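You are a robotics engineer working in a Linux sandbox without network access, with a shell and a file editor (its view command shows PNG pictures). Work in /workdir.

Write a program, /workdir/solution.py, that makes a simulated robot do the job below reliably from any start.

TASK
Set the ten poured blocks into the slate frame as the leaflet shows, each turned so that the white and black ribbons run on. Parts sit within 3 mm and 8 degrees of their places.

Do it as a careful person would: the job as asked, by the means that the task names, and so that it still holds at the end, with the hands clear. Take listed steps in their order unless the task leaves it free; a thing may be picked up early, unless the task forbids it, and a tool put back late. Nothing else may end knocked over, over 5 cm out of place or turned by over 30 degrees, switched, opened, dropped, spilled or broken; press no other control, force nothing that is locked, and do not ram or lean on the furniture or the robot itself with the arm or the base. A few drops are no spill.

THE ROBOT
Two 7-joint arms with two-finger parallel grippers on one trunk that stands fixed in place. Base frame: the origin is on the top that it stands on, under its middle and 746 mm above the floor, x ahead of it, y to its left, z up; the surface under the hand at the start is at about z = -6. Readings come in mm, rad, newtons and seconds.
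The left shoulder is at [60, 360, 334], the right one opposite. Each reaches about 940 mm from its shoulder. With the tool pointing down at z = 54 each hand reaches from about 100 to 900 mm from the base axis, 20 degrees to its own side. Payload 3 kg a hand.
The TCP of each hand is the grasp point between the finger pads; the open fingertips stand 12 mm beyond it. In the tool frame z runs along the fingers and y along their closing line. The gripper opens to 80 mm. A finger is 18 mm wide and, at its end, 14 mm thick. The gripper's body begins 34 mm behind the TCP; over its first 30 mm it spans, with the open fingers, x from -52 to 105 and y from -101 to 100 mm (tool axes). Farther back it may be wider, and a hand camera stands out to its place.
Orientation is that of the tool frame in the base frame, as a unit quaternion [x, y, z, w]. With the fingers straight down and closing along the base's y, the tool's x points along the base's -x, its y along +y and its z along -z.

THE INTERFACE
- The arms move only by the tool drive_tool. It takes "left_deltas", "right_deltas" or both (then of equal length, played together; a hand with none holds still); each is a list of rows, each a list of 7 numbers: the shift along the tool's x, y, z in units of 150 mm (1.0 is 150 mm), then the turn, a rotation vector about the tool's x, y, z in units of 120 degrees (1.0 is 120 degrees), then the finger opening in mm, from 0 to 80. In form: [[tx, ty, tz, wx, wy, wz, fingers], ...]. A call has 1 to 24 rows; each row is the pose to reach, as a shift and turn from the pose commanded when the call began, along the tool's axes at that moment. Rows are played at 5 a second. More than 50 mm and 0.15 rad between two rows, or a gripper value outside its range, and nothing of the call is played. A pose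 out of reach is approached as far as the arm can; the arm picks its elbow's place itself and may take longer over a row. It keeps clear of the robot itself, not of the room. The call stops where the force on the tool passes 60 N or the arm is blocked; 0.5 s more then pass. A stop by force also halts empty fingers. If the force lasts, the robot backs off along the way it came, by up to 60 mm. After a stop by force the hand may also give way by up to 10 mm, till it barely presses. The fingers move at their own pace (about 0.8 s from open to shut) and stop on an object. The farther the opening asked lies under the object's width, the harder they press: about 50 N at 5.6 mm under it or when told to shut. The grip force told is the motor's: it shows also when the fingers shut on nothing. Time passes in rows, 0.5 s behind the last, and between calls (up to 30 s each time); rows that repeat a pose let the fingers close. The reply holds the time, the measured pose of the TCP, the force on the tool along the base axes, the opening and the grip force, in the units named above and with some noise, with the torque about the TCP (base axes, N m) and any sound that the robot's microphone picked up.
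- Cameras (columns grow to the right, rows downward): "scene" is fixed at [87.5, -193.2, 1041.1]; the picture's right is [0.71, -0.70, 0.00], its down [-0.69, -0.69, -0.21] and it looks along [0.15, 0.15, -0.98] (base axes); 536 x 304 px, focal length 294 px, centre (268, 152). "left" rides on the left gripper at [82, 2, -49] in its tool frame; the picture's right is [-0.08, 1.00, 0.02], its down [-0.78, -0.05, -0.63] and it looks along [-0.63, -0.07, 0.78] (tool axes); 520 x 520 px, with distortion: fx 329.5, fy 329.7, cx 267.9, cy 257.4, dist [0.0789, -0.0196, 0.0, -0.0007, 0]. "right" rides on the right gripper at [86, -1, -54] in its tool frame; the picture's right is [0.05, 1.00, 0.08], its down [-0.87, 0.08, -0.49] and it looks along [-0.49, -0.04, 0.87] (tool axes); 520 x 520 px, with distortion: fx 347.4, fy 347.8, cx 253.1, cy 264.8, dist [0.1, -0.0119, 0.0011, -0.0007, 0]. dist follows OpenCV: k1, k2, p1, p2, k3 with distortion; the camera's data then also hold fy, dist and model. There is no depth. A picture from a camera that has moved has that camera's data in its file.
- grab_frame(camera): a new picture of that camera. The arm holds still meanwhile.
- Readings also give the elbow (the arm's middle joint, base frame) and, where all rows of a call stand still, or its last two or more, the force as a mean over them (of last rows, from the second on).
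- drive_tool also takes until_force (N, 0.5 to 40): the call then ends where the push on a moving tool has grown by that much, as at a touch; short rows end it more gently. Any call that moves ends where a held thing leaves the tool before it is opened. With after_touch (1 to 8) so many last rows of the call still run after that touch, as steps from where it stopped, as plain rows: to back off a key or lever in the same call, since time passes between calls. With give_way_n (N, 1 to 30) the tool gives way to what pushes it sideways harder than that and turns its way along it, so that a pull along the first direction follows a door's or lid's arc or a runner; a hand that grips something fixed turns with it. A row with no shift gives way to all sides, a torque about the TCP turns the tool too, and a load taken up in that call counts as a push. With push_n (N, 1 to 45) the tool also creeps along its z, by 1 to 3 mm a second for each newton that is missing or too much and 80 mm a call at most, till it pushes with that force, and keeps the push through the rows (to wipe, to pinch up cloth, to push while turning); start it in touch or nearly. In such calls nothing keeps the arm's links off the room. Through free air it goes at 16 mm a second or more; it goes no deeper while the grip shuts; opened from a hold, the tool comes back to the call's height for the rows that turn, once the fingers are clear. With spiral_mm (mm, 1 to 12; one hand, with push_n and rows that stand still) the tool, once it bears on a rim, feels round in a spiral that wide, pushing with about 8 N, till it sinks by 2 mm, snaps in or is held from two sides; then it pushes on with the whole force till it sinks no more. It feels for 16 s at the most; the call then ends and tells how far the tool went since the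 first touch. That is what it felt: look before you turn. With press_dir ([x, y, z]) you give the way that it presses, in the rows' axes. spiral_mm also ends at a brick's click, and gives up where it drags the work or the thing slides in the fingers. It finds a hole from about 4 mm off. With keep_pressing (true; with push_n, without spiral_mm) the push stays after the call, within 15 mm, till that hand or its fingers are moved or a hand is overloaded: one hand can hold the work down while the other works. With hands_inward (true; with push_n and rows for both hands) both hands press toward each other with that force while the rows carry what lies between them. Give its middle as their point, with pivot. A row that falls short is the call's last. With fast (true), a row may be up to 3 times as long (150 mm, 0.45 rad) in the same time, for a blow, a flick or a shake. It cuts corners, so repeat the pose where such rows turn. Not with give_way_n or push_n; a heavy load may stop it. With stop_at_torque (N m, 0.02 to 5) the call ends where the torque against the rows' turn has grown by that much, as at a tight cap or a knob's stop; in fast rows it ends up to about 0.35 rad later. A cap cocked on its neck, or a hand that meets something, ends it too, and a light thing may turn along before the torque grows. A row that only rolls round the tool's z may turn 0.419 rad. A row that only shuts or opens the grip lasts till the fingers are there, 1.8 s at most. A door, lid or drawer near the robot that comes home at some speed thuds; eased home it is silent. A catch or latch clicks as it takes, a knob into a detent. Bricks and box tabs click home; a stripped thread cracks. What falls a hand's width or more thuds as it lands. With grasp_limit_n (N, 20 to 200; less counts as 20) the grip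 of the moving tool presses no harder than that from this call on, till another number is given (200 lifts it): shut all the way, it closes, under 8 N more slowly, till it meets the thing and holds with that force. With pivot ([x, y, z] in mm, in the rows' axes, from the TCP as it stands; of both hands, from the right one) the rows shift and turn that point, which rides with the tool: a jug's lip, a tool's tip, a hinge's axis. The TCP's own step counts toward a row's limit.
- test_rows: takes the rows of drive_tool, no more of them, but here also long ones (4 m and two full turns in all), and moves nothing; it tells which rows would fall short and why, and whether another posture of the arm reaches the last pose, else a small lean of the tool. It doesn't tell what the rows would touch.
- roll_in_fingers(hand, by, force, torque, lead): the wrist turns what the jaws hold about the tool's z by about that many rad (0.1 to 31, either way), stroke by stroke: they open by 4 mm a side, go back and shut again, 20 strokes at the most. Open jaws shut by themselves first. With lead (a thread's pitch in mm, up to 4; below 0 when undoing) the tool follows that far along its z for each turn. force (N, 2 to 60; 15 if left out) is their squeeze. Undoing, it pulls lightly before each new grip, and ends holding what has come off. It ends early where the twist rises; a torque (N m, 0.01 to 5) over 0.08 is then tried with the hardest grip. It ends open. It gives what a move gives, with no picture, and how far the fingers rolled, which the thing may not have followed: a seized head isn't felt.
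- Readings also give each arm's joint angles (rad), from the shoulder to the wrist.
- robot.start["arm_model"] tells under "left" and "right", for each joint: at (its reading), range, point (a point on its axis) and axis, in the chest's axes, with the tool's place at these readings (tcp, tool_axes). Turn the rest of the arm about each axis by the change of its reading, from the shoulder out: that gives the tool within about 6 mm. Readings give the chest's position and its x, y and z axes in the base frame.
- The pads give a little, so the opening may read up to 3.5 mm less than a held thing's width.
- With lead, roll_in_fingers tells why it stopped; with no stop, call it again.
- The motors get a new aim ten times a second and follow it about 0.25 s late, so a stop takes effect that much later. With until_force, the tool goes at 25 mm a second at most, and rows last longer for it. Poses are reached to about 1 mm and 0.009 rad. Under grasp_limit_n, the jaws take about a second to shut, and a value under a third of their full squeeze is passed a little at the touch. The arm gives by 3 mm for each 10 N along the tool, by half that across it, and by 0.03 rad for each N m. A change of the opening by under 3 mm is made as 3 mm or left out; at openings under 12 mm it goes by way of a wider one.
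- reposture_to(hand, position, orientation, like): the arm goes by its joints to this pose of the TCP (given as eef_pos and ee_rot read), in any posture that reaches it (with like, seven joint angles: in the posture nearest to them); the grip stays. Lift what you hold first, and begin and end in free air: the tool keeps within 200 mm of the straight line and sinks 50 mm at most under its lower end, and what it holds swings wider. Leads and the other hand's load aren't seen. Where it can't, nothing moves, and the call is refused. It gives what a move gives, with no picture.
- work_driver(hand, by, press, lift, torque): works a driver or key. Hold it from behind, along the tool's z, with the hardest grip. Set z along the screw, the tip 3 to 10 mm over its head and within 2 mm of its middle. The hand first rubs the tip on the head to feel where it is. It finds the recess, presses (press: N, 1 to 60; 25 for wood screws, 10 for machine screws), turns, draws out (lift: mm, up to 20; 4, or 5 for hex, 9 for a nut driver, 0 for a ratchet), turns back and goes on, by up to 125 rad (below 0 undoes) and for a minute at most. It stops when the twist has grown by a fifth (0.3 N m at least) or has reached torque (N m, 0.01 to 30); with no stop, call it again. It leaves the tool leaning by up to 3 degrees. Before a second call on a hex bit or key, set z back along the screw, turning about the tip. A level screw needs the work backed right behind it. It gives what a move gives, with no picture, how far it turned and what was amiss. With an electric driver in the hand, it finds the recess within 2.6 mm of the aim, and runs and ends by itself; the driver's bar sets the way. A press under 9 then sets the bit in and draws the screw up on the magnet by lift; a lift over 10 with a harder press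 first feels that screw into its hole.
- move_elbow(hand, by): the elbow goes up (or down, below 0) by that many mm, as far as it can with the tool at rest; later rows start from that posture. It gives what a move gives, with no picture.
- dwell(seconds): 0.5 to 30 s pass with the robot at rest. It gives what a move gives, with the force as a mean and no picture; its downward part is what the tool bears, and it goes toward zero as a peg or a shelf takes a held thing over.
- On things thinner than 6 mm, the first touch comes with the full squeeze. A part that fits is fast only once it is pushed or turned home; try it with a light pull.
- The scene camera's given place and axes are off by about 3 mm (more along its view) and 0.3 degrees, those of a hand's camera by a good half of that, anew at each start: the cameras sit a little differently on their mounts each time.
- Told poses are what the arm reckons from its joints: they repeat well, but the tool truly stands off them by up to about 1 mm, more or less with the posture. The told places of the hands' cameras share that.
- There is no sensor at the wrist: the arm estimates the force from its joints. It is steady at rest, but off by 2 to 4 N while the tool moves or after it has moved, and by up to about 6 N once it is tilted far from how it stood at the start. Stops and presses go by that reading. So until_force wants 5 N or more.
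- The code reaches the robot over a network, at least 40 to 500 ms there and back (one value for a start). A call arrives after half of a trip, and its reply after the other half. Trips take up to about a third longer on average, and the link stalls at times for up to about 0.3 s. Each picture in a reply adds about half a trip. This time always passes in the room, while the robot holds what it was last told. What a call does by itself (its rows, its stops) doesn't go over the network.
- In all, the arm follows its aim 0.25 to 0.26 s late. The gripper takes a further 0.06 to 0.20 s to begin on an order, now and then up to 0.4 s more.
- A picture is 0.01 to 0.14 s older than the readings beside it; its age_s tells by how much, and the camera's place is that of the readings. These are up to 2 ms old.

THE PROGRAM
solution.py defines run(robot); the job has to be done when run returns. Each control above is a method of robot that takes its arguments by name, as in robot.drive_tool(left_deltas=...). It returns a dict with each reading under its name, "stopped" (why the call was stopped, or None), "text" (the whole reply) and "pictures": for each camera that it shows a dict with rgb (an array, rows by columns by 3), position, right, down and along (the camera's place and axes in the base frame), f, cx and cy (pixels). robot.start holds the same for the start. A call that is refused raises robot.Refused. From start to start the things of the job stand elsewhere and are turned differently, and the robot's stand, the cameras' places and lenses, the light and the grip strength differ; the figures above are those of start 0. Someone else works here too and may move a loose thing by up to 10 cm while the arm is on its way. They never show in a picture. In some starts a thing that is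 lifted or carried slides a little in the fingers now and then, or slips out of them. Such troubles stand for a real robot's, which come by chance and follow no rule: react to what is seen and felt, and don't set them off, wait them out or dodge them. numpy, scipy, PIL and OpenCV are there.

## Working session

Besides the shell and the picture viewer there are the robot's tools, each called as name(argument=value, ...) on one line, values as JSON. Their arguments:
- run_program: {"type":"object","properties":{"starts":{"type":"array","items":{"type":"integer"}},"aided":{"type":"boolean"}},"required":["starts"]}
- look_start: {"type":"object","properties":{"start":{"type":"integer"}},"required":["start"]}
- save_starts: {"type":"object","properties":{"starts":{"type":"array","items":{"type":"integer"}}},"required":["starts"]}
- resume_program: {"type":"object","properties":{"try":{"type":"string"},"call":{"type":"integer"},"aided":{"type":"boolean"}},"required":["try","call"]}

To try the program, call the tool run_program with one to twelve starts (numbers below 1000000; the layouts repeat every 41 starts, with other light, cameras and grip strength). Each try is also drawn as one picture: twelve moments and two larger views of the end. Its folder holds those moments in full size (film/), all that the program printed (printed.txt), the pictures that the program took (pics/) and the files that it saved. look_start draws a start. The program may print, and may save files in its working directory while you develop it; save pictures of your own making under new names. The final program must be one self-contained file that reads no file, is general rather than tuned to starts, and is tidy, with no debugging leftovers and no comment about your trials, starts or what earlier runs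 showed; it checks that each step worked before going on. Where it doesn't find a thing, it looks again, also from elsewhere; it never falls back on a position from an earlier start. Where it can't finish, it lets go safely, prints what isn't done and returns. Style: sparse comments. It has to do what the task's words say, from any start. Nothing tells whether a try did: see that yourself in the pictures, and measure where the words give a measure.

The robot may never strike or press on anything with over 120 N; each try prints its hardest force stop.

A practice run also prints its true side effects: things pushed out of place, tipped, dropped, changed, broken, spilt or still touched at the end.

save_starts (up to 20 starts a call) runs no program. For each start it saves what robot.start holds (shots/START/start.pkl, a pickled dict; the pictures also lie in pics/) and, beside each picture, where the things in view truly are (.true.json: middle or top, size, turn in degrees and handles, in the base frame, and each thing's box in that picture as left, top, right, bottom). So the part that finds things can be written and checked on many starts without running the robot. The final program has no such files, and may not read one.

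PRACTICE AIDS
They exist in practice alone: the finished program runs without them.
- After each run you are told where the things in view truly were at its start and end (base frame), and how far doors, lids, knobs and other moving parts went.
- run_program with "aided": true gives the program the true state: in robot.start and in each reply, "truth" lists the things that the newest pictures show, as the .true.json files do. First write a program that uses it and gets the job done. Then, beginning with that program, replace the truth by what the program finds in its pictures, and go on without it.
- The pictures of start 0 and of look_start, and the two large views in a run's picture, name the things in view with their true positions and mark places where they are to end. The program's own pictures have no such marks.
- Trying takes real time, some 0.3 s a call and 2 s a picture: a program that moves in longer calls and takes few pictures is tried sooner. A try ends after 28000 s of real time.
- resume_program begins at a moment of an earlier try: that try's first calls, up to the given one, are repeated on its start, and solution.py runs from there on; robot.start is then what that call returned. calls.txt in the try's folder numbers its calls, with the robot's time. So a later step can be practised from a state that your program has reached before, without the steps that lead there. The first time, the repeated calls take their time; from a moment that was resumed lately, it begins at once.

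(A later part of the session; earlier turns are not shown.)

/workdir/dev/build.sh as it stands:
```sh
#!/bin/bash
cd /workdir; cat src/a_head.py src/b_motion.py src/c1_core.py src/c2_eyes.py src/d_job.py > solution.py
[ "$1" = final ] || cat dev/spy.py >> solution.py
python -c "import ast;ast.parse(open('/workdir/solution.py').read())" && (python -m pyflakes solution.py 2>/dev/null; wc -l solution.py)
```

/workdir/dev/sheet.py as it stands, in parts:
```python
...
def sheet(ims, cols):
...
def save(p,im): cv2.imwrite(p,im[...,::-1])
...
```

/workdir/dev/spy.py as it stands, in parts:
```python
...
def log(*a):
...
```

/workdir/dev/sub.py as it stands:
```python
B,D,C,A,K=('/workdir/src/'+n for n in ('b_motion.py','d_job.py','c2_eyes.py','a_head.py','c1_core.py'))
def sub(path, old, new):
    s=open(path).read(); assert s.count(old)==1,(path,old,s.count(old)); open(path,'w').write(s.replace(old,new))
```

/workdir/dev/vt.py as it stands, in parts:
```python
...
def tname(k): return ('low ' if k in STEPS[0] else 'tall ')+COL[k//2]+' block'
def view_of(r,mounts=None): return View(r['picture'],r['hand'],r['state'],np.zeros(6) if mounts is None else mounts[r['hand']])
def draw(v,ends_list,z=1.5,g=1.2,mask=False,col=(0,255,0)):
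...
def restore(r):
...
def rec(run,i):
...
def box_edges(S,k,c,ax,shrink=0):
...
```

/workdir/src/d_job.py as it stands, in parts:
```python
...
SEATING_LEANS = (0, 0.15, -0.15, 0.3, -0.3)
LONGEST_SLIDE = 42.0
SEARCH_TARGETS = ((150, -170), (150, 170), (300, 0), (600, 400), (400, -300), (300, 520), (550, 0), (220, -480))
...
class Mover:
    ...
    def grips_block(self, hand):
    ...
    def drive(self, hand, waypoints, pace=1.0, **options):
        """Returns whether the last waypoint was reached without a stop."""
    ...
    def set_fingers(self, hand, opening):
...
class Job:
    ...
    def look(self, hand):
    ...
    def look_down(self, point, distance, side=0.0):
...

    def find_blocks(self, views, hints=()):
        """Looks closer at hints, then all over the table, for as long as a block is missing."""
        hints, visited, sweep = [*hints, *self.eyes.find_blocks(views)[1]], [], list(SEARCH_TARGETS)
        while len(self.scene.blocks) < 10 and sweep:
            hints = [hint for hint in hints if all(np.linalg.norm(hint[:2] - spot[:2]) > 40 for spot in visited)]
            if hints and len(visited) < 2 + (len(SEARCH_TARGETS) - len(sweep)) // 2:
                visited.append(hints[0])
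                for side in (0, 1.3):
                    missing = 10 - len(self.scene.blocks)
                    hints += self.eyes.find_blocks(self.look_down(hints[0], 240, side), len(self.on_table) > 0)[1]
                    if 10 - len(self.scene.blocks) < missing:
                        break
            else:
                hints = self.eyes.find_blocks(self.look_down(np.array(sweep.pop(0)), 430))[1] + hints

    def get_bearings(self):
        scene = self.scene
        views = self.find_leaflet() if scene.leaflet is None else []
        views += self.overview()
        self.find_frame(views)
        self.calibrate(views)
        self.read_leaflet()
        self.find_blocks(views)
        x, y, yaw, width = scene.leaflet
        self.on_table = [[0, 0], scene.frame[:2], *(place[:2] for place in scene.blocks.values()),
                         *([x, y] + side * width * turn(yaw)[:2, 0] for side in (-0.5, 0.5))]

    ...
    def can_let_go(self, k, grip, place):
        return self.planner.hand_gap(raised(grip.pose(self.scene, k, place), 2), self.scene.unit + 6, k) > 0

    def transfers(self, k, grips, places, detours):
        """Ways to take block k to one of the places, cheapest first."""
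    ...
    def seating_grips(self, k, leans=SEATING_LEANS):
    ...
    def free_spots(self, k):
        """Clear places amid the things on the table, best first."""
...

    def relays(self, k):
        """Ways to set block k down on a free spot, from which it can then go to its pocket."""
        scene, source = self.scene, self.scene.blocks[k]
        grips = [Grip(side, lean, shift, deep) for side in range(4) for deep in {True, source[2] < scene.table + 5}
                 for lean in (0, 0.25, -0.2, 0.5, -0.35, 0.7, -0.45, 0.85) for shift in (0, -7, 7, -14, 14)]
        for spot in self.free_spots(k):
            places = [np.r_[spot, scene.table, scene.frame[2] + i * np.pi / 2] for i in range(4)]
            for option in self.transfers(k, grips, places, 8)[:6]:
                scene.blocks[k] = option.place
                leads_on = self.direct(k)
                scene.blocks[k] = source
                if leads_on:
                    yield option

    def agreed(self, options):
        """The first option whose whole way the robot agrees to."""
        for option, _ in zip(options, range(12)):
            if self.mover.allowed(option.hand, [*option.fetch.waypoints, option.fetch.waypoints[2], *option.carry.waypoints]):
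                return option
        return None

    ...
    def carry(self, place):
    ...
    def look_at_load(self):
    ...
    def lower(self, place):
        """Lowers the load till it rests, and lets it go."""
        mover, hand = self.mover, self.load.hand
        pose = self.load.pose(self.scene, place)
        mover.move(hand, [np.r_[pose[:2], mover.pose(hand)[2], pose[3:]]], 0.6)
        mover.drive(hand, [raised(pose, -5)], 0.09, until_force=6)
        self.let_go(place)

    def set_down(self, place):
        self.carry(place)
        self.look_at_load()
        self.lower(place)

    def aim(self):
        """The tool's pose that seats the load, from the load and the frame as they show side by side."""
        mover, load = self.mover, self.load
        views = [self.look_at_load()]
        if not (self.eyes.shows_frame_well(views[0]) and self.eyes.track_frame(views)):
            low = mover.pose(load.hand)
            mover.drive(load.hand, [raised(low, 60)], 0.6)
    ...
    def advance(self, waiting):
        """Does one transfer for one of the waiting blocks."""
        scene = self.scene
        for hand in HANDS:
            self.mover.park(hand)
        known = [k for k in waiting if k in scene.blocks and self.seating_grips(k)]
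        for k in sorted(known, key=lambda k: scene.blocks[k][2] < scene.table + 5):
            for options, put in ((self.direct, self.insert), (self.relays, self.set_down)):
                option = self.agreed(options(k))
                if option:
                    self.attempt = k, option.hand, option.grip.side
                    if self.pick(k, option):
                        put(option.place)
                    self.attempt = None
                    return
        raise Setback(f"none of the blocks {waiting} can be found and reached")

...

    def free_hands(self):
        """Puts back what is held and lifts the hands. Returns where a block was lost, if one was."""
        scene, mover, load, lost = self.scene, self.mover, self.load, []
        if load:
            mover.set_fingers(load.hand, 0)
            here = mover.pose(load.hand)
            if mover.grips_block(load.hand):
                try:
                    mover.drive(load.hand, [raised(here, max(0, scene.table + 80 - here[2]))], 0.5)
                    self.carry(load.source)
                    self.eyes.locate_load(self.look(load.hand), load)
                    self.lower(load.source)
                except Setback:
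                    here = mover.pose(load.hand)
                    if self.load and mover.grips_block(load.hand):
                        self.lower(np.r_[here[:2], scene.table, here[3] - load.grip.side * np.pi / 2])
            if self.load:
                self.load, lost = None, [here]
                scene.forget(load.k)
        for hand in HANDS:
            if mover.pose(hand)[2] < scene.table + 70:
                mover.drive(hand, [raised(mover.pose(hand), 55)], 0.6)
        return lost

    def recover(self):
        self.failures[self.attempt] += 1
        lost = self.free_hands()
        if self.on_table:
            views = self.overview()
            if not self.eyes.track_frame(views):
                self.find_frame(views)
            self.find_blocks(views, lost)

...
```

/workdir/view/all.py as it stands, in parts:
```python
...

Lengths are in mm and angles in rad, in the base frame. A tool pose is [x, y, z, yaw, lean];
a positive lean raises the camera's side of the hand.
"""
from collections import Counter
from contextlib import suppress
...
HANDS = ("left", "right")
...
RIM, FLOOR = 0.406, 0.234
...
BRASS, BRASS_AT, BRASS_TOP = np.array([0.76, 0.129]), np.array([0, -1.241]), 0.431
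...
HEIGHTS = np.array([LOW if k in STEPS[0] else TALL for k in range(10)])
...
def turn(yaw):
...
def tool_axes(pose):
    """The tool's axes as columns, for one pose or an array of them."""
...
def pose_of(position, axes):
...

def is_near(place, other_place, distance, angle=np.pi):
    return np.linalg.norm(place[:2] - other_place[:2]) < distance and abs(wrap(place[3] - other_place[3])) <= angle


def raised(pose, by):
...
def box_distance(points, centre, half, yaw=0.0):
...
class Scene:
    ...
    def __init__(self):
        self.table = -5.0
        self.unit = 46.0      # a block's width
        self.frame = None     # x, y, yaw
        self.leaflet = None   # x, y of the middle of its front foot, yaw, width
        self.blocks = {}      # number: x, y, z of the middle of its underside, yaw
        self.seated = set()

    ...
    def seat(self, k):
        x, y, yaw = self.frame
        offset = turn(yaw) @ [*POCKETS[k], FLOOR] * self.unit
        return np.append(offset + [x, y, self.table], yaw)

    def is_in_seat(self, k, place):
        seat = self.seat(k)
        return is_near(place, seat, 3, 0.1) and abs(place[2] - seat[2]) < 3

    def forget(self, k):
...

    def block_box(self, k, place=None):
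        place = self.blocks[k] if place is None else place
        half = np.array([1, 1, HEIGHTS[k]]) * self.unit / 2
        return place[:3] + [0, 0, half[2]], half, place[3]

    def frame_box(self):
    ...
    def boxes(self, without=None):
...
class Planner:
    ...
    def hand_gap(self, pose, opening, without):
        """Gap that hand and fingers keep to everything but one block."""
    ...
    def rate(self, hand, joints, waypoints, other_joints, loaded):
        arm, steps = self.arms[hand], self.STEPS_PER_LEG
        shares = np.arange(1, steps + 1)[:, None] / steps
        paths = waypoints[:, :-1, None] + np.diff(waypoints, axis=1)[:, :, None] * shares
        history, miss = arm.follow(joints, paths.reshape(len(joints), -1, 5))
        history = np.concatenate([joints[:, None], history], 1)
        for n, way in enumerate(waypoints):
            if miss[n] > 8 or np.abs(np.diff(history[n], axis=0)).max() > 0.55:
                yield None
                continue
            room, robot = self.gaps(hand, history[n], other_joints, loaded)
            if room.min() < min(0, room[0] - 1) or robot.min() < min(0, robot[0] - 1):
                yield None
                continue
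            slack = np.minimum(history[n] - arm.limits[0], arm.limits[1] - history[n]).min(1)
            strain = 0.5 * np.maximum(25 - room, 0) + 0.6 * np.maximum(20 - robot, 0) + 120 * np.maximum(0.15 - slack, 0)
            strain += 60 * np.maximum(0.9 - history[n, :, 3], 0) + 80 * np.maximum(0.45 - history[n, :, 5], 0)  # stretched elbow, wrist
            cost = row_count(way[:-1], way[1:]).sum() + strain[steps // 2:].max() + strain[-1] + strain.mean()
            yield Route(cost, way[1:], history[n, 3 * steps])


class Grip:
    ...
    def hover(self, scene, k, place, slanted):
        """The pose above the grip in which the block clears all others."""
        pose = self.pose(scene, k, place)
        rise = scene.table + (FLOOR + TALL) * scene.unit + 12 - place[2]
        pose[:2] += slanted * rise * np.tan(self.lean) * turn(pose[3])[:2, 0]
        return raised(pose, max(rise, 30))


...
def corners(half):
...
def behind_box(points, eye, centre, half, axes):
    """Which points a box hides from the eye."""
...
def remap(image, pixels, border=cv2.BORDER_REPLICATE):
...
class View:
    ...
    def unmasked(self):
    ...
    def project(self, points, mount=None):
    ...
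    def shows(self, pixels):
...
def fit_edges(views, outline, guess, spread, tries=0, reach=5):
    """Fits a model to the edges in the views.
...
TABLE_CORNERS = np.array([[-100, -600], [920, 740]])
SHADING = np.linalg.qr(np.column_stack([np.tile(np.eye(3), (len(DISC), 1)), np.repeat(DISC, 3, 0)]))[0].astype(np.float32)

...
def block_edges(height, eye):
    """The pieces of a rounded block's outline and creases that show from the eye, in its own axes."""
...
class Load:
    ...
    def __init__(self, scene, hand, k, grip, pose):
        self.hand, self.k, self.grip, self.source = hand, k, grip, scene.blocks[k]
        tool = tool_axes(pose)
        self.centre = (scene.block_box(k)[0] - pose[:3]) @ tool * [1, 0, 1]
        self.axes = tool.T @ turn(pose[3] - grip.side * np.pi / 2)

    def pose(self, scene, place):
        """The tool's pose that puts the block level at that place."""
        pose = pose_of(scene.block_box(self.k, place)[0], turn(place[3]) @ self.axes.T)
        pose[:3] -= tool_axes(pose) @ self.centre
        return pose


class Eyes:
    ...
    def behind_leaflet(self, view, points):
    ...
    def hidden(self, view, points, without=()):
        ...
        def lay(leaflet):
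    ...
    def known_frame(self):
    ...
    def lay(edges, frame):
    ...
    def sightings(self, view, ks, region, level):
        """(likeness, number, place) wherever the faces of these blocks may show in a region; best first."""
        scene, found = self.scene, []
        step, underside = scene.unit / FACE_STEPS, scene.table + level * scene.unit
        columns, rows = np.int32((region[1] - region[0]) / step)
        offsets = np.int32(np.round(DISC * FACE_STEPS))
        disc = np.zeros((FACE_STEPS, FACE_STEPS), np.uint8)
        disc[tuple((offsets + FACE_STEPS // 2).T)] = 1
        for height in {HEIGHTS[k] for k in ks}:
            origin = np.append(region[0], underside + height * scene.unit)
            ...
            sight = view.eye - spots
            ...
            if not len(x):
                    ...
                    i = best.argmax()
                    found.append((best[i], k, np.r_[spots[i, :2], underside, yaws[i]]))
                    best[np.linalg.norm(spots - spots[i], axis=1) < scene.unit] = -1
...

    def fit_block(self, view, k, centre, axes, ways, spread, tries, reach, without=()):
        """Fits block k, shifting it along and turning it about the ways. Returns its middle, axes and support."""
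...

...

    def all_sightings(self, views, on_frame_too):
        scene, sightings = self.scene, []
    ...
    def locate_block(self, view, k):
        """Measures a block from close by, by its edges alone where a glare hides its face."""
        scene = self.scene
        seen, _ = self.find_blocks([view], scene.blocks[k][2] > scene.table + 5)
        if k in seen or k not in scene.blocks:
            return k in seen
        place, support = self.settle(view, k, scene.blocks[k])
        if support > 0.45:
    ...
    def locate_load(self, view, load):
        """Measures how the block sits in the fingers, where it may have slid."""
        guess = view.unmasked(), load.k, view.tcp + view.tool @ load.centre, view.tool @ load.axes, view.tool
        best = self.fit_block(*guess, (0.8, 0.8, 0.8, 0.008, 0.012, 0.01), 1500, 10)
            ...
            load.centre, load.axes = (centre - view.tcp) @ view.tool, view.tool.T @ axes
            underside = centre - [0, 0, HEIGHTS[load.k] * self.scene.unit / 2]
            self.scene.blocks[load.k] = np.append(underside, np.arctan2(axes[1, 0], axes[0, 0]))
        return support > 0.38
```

```bash
cd /workdir/dev; python - <<'E'
from sub import *
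# ---- head
sub(A,'''Lengths are in mm and angles in rad, in the base frame. A tool pose is [x, y, z, yaw, lean];
a positive lean raises the camera's side of the hand.
''','''Lengths are in mm and angles in rad, in the base frame. A tool pose is [x, y, z, yaw, lean];
a positive lean raises the camera's side of the hand. A block's place is [x, y, z, yaw, roll],
with z at its lowest point; a roll about its own y is 0 when it lies face up.
''')
sub(A,'''def is_near(''','''def block_axes(place):
    return turn(place[3]) @ Rotation.from_rotvec([0, place[4], 0]).as_matrix()


def is_near(''')
sub(A,"        self.blocks = {}      # number: x, y, z of the middle of its underside, yaw\n","        self.blocks = {}      # number: place\n")
sub(A,"return np.append(offset + [x, y, self.table], yaw)","return np.r_[offset + [x, y, self.table], yaw, 0]")
sub(A,"and abs(place[2] - seat[2]) < 3\n","and abs(place[2] - seat[2]) < 3 and not place[4]\n")
sub(A,'''    def block_box(self, k, place=None):
        place = self.blocks[k] if place is None else place
        half = np.array([1, 1, HEIGHTS[k]]) * self.unit / 2
        return place[:3] + [0, 0, half[2]], half, place[3]
''','''    def half_size(self, k):
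        return np.array([1, 1, HEIGHTS[k]]) * self.unit / 2

    def block_box(self, k, place=None):
        place = self.blocks[k] if place is None else place
        cos, sin = abs(np.cos(place[4])), abs(np.sin(place[4]))
        half = np.array([[cos, 0, sin], [0, 1, 0], [sin, 0, cos]]) @ self.half_size(k)
        return place[:3] + [0, 0, half[2]], half, place[3]

    def place_of(self, k, centre, axes):
        """A block's place from its middle and axes. A tumbled one counts as rolled about its most level side."""
        yaw, roll = np.arctan2(axes[1, 0], axes[0, 0]), 0.0
        if axes[2, 2] < np.cos(0.15):
            hinge = axes[:, int(abs(axes[2, 1]) < abs(axes[2, 0]) + 0.1)]
            yaw = np.arctan2(-hinge[0], hinge[1])
            roll = np.arctan2(axes[:, 2] @ turn(yaw)[:, 0], axes[2, 2]) % (2 * np.pi)
            if roll > np.pi + 0.15:
                yaw, roll = yaw + np.pi, 2 * np.pi - roll
        place = np.r_[centre, yaw, roll]
        return raised(place, -self.block_box(k, place)[1][2])

    def lies_plainly(self, k):
        return self.blocks[k][2] < self.table + 5 and not self.blocks[k][4]
''')
# ---- motion
sub(B,'''            if miss[n] > 8 or np.abs(np.diff(history[n], axis=0)).max() > 0.55:
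''','''            folded = history[n, 3 * steps:, 3].max() > arm.limits[1, 3] - 0.07
            if miss[n] > 8 or folded or np.abs(np.diff(history[n], axis=0)).max() > 0.55:
''')
sub(B,"rise * np.tan(self.lean) *","rise * np.tan(pose[4]) *")
s=open(B).read()+'''

class Tipping(Grip):
    """A way to take a tumbled block at a point in its own axes, so that it rolls as the hand leans."""

    def __init__(self, side, lean, point, roll):
        super().__init__(side, lean, np.linalg.norm(point), True)
        self.point, self.roll = point, roll

    def pose(self, scene, k, place):
        lean = self.lean + (1 - self.side) * (place[4] - self.roll)
        pose = np.r_[scene.block_box(k, place)[0] + block_axes(place) @ self.point, place[3] + self.side * np.pi / 2, lean]
        pose[:3] -= 6 * tool_axes(pose)[:, 2]
        return pose

    def hover(self, scene, k, place, slanted):
        return raised(super().hover(scene, k, place, slanted), 15)
'''
open(B,'w').write(s)
# ---- eyes
sub(C,"        self.axes = tool.T @ turn(pose[3] - grip.side * np.pi / 2)\n","        self.axes = tool.T @ block_axes(np.r_[pose[:3], pose[3] - grip.side * np.pi / 2, self.source[4]])\n")
sub(C,'''        """The tool's pose that puts the block level at that place."""
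        pose = pose_of(scene.block_box(self.k, place)[0], turn(place[3]) @ self.axes.T)
''','''        """The tool's pose that puts the block at that place, leaning little more or less than planned."""
        pose = pose_of(scene.block_box(self.k, place)[0], block_axes(place) @ self.axes.T)
        planned = self.grip.pose(scene, self.k, place)[4]
        pose[4] = np.clip(pose[4], planned - 0.15, planned + 0.15)
''')
sub(C,"np.r_[spots[i, :2], underside, yaws[i]]","np.r_[spots[i, :2], underside, yaws[i], 0]")
s=open(C).read()
a=s.index("    def fit_block("); b=s.index("    def all_sightings(")
s=s[:a]+'''    def shown_edges(self, view, k, centre, axes, without):
        """The visible pieces of a block's edges, in its own axes."""
        slab, slab_half, slab_yaw = self.scene.frame_box()
        edges = block_edges(HEIGHTS[k], (view.eye - centre) @ axes / self.scene.unit) * self.scene.unit
        laid = edges @ axes.T + centre
        covered = self.hidden(view, laid, [k, *without]) | behind_box(laid, view.eye, slab, slab_half + [0, 0, 0.5], turn(slab_yaw))
        return edges[~covered.any(1)]

    def fit_block(self, views, k, centre, axes, ways, spread, tries, reach, without=()):
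        """Fits block k, shifting it along and turning it about the ways. Returns its middle, axes and support."""
        for tries, reach in ((tries, reach), (0, 4)):
            shown = [self.shown_edges(view, k, centre, axes, without) for view in views]
            if sum(map(len, shown)) < 10:
                return centre, axes, 0.0

            def moved(change):
                return centre + ways @ change[:3], Rotation.from_rotvec(ways @ change[3:]).as_matrix() @ axes

            def outline(change):
                middle, turned = moved(change)
                return [view.project(edges @ turned.T + middle) for view, edges in zip(views, shown)]

            change, support = fit_edges(views, outline, np.zeros(6), np.array(spread), tries, reach)
            centre, axes = moved(change)
        return centre, axes, support

    def settle(self, view, k, place):
        """A resting block's place by its edges, and their support. It may lean on something."""
        scene = self.scene
        centre = scene.block_box(k, place)[0]
        rivals = [j for j, held in scene.blocks.items() if is_near(place, held, 0.8 * scene.unit)]
        reach = int(np.clip(2200 / np.linalg.norm(view.eye - centre), 5, 18))
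        guess = [view], k, centre, block_axes(place), np.eye(3)
        best = self.fit_block(*guess, (2, 2, 0.8, 0.003, 0.003, 0.07), 1500, reach, rivals)
        if best[2] < (0.65 if place[2] > scene.table + 5 else 0.5):
            aslant = self.fit_block(*guess, (3, 3, 3, 0.12, 0.12, 0.07), 12000, 2 * reach, rivals)
            best = aslant if aslant[2] > best[2] + 0.12 else best
        return scene.place_of(k, *best[:2]), best[2]

'''+s[b:]
open(C,'w').write(s)
sub(C,'''        """Measures a block from close by, by its edges alone where a glare hides its face."""
        scene = self.scene
        seen, _ = self.find_blocks([view], scene.blocks[k][2] > scene.table + 5)
        if k in seen or k not in scene.blocks:
            return k in seen
''','''        """Measures a block from close by, by its edges alone where its face is turned away or under a glare."""
        scene = self.scene
        if not scene.blocks[k][4]:
            seen, _ = self.find_blocks([view], not scene.lies_plainly(k))
            if k in seen or k not in scene.blocks:
                return k in seen
''')
sub(C,"guess = view.unmasked(), load.k,","guess = [view.unmasked()], load.k,")
sub(C,'''            underside = centre - [0, 0, HEIGHTS[load.k] * self.scene.unit / 2]
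            self.scene.blocks[load.k] = np.append(underside, np.arctan2(axes[1, 0], axes[0, 0]))
''','''            self.scene.blocks[load.k] = self.scene.place_of(load.k, centre, axes)
''')
s=open(C).read()+'''
    # ---- blocks that have tumbled

    def colour_cues(self, view):
        """How much each pixel speaks for bare wood, and for a face's colours, beyond what is known to be there."""
        scene = self.scene
        red, green, blue = cv2.split(np.log(cv2.GaussianBlur(view.rgb, None, 1.0) + 4))
        chroma = np.dstack([red - blue, green - (red + blue) / 2])
        slab, slab_half, slab_yaw = scene.frame_box()
        ground = TABLE_GRID + [0, 0, scene.table]
        ground = ground[~self.hidden(view, ground) & ~behind_box(ground, view.eye, slab, slab_half + 2, turn(slab_yaw))]
        chroma -= np.median(remap(chroma, view.project(ground)) if len(ground) > 9 else chroma.reshape(-1, 2), 0)
        plain = np.float32((np.abs(chroma) < [0.13, 0.06]).all(-1))[..., None]
        chroma -= cv2.blur(chroma * plain, (121, 121)) / (cv2.blur(plain, (121, 121))[..., None] + 0.05)
        warmth, hue = chroma[..., 0], chroma[..., 1] - 0.12 * chroma[..., 0]
        vivid = (np.abs(hue) > 0.16) | (np.abs(warmth - 0.2) > 0.72)
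        wood = np.where(vivid, -0.5, np.clip((warmth - 0.12) / 0.07, -0.5, 1))
        colours = np.clip(3 * cv2.blur(np.float32(vivid), (7, 7)) - 0.5, -0.5, 1)
        known = np.zeros_like(view.free)
        solids = [(self.lay(np.column_stack([BRASS_AT + corners(BRASS + 0.05), np.full(4, RIM)]), self.known_frame()), 1)]
        for centre, half, yaw in sorted((scene.block_box(k) for k in scene.blocks), key=lambda box: -np.linalg.norm(box[0] - view.eye)):
            solids += [(centre + (CUBE * (half + 2)) @ turn(yaw).T, 1), (centre + (CUBE[1::2] * half) @ turn(yaw).T, 2)]
        for points, kind in solids:
            cv2.fillConvexPoly(known, cv2.convexHull(np.int32(view.project(points))), kind)
        return np.float32(wood * (known != 1) * view.free), np.float32(colours * (known == 0) * view.free)

    def lumps(self, views):
        """Spots where as much wood shows as a block has and none is known, likeliest first."""
        step, low = 4.0, np.append(TABLE_CORNERS[0], self.scene.table + 25)
        columns, rows = np.int32((TABLE_CORNERS[1] - TABLE_CORNERS[0]) / step)
        spots = low + np.dstack([*np.meshgrid(np.arange(columns), np.arange(rows)), np.zeros((rows, columns))]) * step
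        total, count = np.zeros((2, rows, columns), np.float32)
        for view in views:
            sight = view.eye - spots
            pixels = view.project(spots)
            usable = view.shows(pixels) & (sight[..., 2] > 0.45 * np.linalg.norm(sight, axis=-1)) & ~self.behind_leaflet(view, spots)
            total += usable * np.maximum(remap(self.colour_cues(view)[0], pixels), 0)
            count += usable
        wood = total / np.maximum(count, 1)
        rating, found = cv2.blur(wood, (9, 9)) - 2 * cv2.blur(wood, (41, 41)), []
        while rating.max() > 0.2 and len(found) < 3:
            found.append(spots.reshape(-1, 3)[rating.argmax()])
            rating[np.linalg.norm(spots - found[-1], axis=-1) < 60] = 0
        return found

    def cover(self, views, cues, k, centres, axes):
        """How well blocks at these middles and with these axes account for the cues, as a share of a face."""
        half, total = self.scene.half_size(k), 0
        points = centres[:, None, None] + (SKIN * half) @ np.swapaxes(axes, 1, 2)[:, None]
        for view, (wood, colours) in zip(views, cues):
            sight = view.eye - centres
            facing = np.maximum(np.einsum("ni,nij->nj", sight / np.linalg.norm(sight, axis=1)[:, None], axes) @ SIDES.T, 0)
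            pixels = view.project(points)
            shown = np.column_stack([remap(colours, pixels[:, 0]).mean(-1), remap(wood, pixels[:, 1:]).mean(-1)])
            total += (facing * shown) @ (half[2] / (np.abs(SIDES) @ half))
        return total / len(views)

    def find_tumbled(self, views, spot):
        """Looks for a missing block near a spot, lying any way up, and notes it if it is found."""
        scene, random, fits = self.scene, np.random.default_rng(0), []
        cues = [self.colour_cues(view) for view in views]
        missing = {HEIGHTS[k]: k for k in range(10) if k not in scene.blocks}
        for k, roll in product(missing.values(), (np.pi / 2, np.pi, None, None, None)):
            free = np.array([1, 1, 0, 0, 0, 1]) if roll else np.ones(6)
            count = 1500 if roll else 4000
            if roll:
                turns = Rotation.from_euler("yz", np.column_stack([np.full(count, roll), random.uniform(0, 2 * np.pi, count)]))
            else:
                turns = Rotation.from_quat(random.normal(size=(count, 4)))
            heights = scene.block_box(k, np.array([0, 0, 0, 0, roll]))[1][2] if roll else random.uniform(15, 70, count)
            centres = np.column_stack([spot[:2] + random.normal(0, 18, (count, 2)), scene.table + heights + np.zeros(count)])
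            for keep, share in ((30, 1), (20, 0.8), (10, 0.6), (6, 0.4), (4, 0.25), (2, 0.15), (1, 0)):
                rated = self.cover(views, cues, k, centres, turns.as_matrix())
                parents = np.resize(np.argsort(-rated)[:keep], 600)
                change = random.normal(0, share, (600, 6)) * [6, 6, 6, 0.25, 0.25, 0.25] * free * (np.arange(600) >= keep)[:, None]
                centres, turns = centres[parents] + change[:, :3], Rotation.from_rotvec(change[:, 3:]) * turns[parents]
            spread = np.array([2, 2, 2, 0.07, 0.07, 0.07]) * np.maximum(free, 0.1)
            centre, axes, support = self.fit_block(views, k, centres[0], turns[0].as_matrix(), np.eye(3), spread, 5000, 12)
            cover = self.cover(views, cues, k, centre[None], axes[None])[0]
            fits.append((support + 0.5 * cover + 0.04 * bool(roll), support, cover, k, scene.place_of(k, centre, axes)))
        _, support, cover, k, place = max(fits, key=lambda fit: fit[0])
        if support > 0.42 and cover > 0.15 and place[4] and place[2] > scene.table - 5:
            scene.blocks[k], self.certainty[k] = place, 0
            return True
        return False
'''
open(C,'w').write(s)
sub(C,'''SHADING = ''','''TABLE_GRID = np.array(list(product(range(100, 600, 15), range(-400, 560, 15), [0])), float)

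# A cube's corners, its sides' normals with the face first, and points on these sides.
CUBE = np.array(list(product((-1, 1), repeat=3)))
SIDES = np.array([np.roll([0, 0, sign], axis) for axis in range(3) for sign in (1, -1)])
SKIN = np.array([[np.roll([u, v, sign], axis) for u, v in product((-0.85, -0.3, 0.3, 0.85), repeat=2)]
                 for axis in range(3) for sign in (1, -1)])
SHADING = ''')
# ---- job
s=open(D).read()
a=s.index("    def find_blocks(self, views, hints=()):"); b=s.index("    def get_bearings(")
s=s[:a]+'''    def search_at(self, spot):
        """Looks at a spot from up to three sides, till a missing block is found there. Returns new hints."""
        known, views, hints = set(self.scene.blocks), [], []
        for side in (0, 1.4, -1.4):
            view = self.look_down(spot, 250, side)
            hints += self.eyes.find_blocks(view, len(self.on_table) > 0)[1]
            if self.scene.blocks.keys() - known:
                return hints
            views += view
            if lumps := self.eyes.lumps(views):
                nearest = min(lumps, key=lambda lump: np.linalg.norm(lump[:2] - spot[:2]))
                spot = nearest if np.linalg.norm(nearest[:2] - spot[:2]) < 60 else spot
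        if len(views) > 1:
            self.eyes.find_tumbled(views, spot)
        return lumps + hints if views else hints

    def find_blocks(self, views, hints=()):
        """Looks closer at hints, then all over the table, for as long as a block is missing."""
        visited, sweep = [], list(SEARCH_TARGETS)
        hints = [*self.hints_in(views), *hints]
        while len(self.scene.blocks) < 10 and sweep:
            hints = [hint for hint in hints if all(np.linalg.norm(hint[:2] - spot[:2]) > 40 for spot in visited)]
            if hints and len(visited) < 3 + (len(SEARCH_TARGETS) - len(sweep)) // 2:
                visited.append(hints[0])
                hints += self.search_at(hints[0])
            else:
                hints = self.hints_in(self.look_down(np.array(sweep.pop(0)), 430)) + hints

    def hints_in(self, views):
        faces = self.eyes.find_blocks(views)[1]
        return faces + self.eyes.lumps(views) if len(self.scene.blocks) < 10 else []

'''+s[b:]
open(D,'w').write(s)
sub(D,'''        return self.planner.hand_gap(raised(grip.pose(self.scene, k, place), 2), self.scene.unit + 6, k) > 0
''','''        pose = raised(grip.pose(self.scene, k, place), 2 if place[2] > self.scene.table else -3)
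        return self.planner.hand_gap(pose, self.scene.unit + 6, k) > 0
''')
sub(D,'''            places = [np.r_[spot, scene.table, scene.frame[2] + i * np.pi / 2] for i in range(4)]
            for option in self.transfers(k, grips, places, 8)[:6]:
''','''            for option in self.transfers(k, grips, self.places_at(spot, 0), 8)[:6]:
''')
sub(D,'''    def relays(self, k):
''','''    def places_at(self, spot, roll):
        return [np.r_[spot, self.scene.table, self.scene.frame[2] + i * np.pi / 2, roll] for i in range(4)]

    def relays(self, k):
''')
sub(D,'''    def agreed(self''','''    def rightings(self, k):
        """Ways to take a tumbled block to a free spot, rolled toward lying face up if it can be."""
        scene, source = self.scene, self.scene.blocks[k]
        roll, (_, half, deep) = source[4], scene.half_size(k)
        points = [np.array([-x * half, 0, z * (deep - 3)]) for x in (0, 0.4, 0.86) for z in (-1, -0.5, 0, 0.5, 1)]
        goal = max(0 if roll < 1.85 else np.pi / 2, roll - (LEANS[-1] - LEANS[0]))
        for end, spot, quarters in product((goal, roll), self.free_spots(k)[:3], range(4 if roll > np.pi - 0.15 else 1)):
            place = scene.blocks[k] = source + [0, 0, 0, quarters * np.pi / 2, 0]
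            grips = [Tipping(side, lean, point, roll) for side, lean, point in product((0, 2), LEANS, points)
                     if LEANS[0] - 0.01 < lean + (1 - side) * (end - roll) < LEANS[-1] + 0.01]
            grips = [grip for grip in grips if block_axes(place) @ grip.point @ tool_axes(grip.pose(scene, k, place))[:, 2] < 3]
            yield from self.transfers(k, grips, self.places_at(spot, end), 8)[:2]

    def agreed(self''')
sub(D,'''LONGEST_SLIDE =''','''LEANS = np.linspace(-0.45, 0.95, 8)
LONGEST_SLIDE =''')
sub(D,"        mover.drive(hand, [raised(pose, -5)], 0.09, until_force=6)\n","        mover.drive(hand, [raised(pose, -1)], 0.09, until_force=6)\n")
sub(D,'''        self.look_at_load()
        self.lower(place)
''','''        self.look_at_load()
        self.lower(place)

    def tip_over(self, place):
        k = self.load.k
        self.set_down(place)
        self.scene.forget(k)
        self.find_blocks([], [place])
''')
sub(D,'''        for k in sorted(known, key=lambda k: scene.blocks[k][2] < scene.table + 5):
            for options, put in ((self.direct, self.insert), (self.relays, self.set_down)):
''','''        for k in sorted(known, key=scene.lies_plainly):
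            tumbled = scene.blocks[k][4] > 0
            for options, put in [(self.rightings, self.tip_over)] if tumbled else [(self.direct, self.insert), (self.relays, self.set_down)]:
''')
sub(D,"        known = [k for k in waiting if k in scene.blocks and self.seating_grips(k)]\n","        known = [k for k in waiting if k in scene.blocks and self.seating_grips(k)]\n")
s=open(D).read()
a=s.index("    def free_hands(self):"); b=s.index("    def recover(")
s=s[:a]+'''    def put_back(self):
        """Sets the load down where it came from, else on a free spot, else on whatever is below."""
        scene, mover, load = self.scene, self.mover, self.load
        here = mover.pose(load.hand)
        mover.drive(load.hand, [raised(here, max(0, scene.table + 80 - here[2]))], 0.5)
        places = [place for spot in self.free_spots(load.k)[:2] for place in self.places_at(spot, load.source[4])]
        for place in [load.source] * (load.source[2] < scene.table + 5) + places:
            with suppress(Setback):
                self.carry(place)
                self.eyes.locate_load(self.look(load.hand), load)
                return self.lower(place)
            if not self.load or not mover.grips_block(load.hand):
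                return
        here = mover.pose(load.hand)
        tops = [centre[2] + half[2] for centre, half, yaw in scene.boxes(load.k)
                if box_distance(np.append(here[:2], centre[2]), centre, half, yaw) < scene.unit]
        self.lower(np.r_[here[:2], max(tops, default=scene.table), here[3] - load.grip.side * np.pi / 2, load.source[4]])

    def free_hands(self):
        """Puts back what is held and lifts the hands. Returns where a block was lost, if one was."""
        scene, mover, load, lost = self.scene, self.mover, self.load, []
        if load:
            mover.set_fingers(load.hand, 0)
            if mover.grips_block(load.hand):
                self.put_back()
            if self.load:
                self.load, lost = None, [mover.pose(load.hand), load.source]
                scene.forget(load.k)
        for hand in HANDS:
            if mover.pose(hand)[2] < scene.table + 70:
                mover.drive(hand, [raised(mover.pose(hand), 55)], 0.6)
        return lost

'''+s[b:]
open(D,'w').write(s)
s=open('/workdir/dev/vt.py').read()
s=s.replace("    L=None\n","    S.blocks={k:np.r_[p,0][:5] for k,p in S.blocks.items()}\n    L=None\n")
open('/workdir/dev/vt.py','w').write(s)
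E
./build.sh
cat > t22.py <<'E'
from vt import *
def tumbled(run,idx,spot=None,show=True):
    rs=[rec(run,i) for i in idx]; S,E,_,_=restore(rs[-1]); views=[view_of(r,E.mounts) for r in rs]
    miss=[k for k in range(10) if k not in S.blocks]; T=[rs[-1]['truth'][tname(k)] for k in miss]
    t0=time.time(); L=E.lumps(views); print(run,idx,'missing',miss,[(t['centre'],t['yaw'],t['tilt']) for t in T],'lumps',L,'%.1fs'%(time.time()-t0))
    cues=[E.colour_cues(v) for v in views]
    if spot is None: spot=min(L,key=lambda l:np.linalg.norm(l[:2]-T[0]['centre'][:2])) if L else np.array(T[0]['centre'],float)
    t0=time.time(); ok=E.find_tumbled(views,spot); print('  ',ok,[(k,S.blocks[k],S.block_box(k)[0]) for k in miss if k in S.blocks],'%.1fs'%(time.time()-t0))
    ims=[]
    for v,(w,c) in zip(views,cues):
        ed=[v.project(box_edges(S,k,S.block_box(k)[0],block_axes(S.blocks[k]))) for k in miss if k in S.blocks]
        ims+=[draw(v,ed,z=.62),cv2.resize(np.uint8(np.dstack([w,(w+c)/2,c])*150+100),None,fx=.62,fy=.62)[::-1,::-1]]
    return ims
if __name__=='__main__':
    ims=[]
    for a in sys.argv[1:]:
        run,idx=a.split(':'); ims+=tumbled(run,list(map(int,idx.split(','))))
    save('/workdir/view/t.png',sheet(ims,4 if len(ims)%3 else 6))
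E
python t22.py 020_start34:12,13 020_start34:14,15 020_start10:38,39 020_start10:40,41
```

```text
1848 solution.py
020_start34 [12, 13] missing [7] [([286.0, 205.0, 4.0], -175.0, 180)] lumps [array([284.  , 208.  ,  19.99]), array([96.  , 92.  , 19.99])] 0.1s
   True [(7, array([284.72, 203.48,  -5.09,  -1.47,   3.14]), array([284.72, 203.48,   3.96]))] 0.7s
020_start34 [14, 15] missing [7] [([286.0, 205.0, 4.0], -175.0, 180)] lumps [array([284.  , 208.  ,  20.54])] 0.1s
   True [(7, array([286.78, 205.05,  -4.72,  -1.49,   3.14]), array([286.78, 205.05,   4.36]))] 0.7s
020_start10 [38, 39] missing [5] [([199.0, -14.0, 19.0], -82.0, 90)] lumps [array([196.  ,  -4.  ,  18.97]), array([748.  , -68.  ,  18.97]), array([312.  ,   4.  ,  18.97])] 0.1s
   True [(5, array([198.41, -14.7 ,  -5.91,  -3.01,   1.58]), array([198.41, -14.7 ,  19.13]))] 0.7s
020_start10 [40, 41] missing [5] [([199.0, -14.0, 19.0], -82.0, 90)] lumps [array([192. , -24. ,  19.6]), array([328. ,   8. ,  19.6])] 0.1s
   True [(5, array([198.7 , -14.28,  -5.33,  -2.99,   1.56]), array([198.7 , -14.28,  19.71]))] 0.7s
```

```bash
cd /workdir; ls; ls dev; wc -l src/*.py dev/spy.py; cat dev/build.sh
```

```text
dev
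pics
runs
shots
solution.py
src
start0
view
aided_eyes.py
base.py
build.sh
call.py
hard.py
keep.py
kin.py
p1.py
p2.py
p3.py
plan2.py
plan_test.py
probe.py
probe1.py
radii.py
rep.py
s2.py
s3.py
s4.py
s5.py
s6.py
s7.py
s8.py
sheet.py
show.py
spy.py
stats.py
stops.py
sub.py
t1.py
t10.py
t11.py
t12.py
t13.py
t14.py
t2.py
t20.py
t21.py
t22.py
t3.py
t4.py
t5.py
t6.py
t7.py
t8.py
t9.py
util.py
vt.py
  150 src/a_head.py
  273 src/b_motion.py
  156 src/c1_core.py
  537 src/c2_eyes.py
  641 src/d_job.py
   91 dev/spy.py
 1848 total
#!/bin/bash
cd /workdir; cat src/a_head.py src/b_motion.py src/c1_core.py src/c2_eyes.py src/d_job.py > solution.py
[ "$1" = final ] || cat dev/spy.py >> solution.py
python -c "import ast;ast.parse(open('/workdir/solution.py').read())" && (python -m pyflakes solution.py 2>/dev/null; wc -l solution.py)
```

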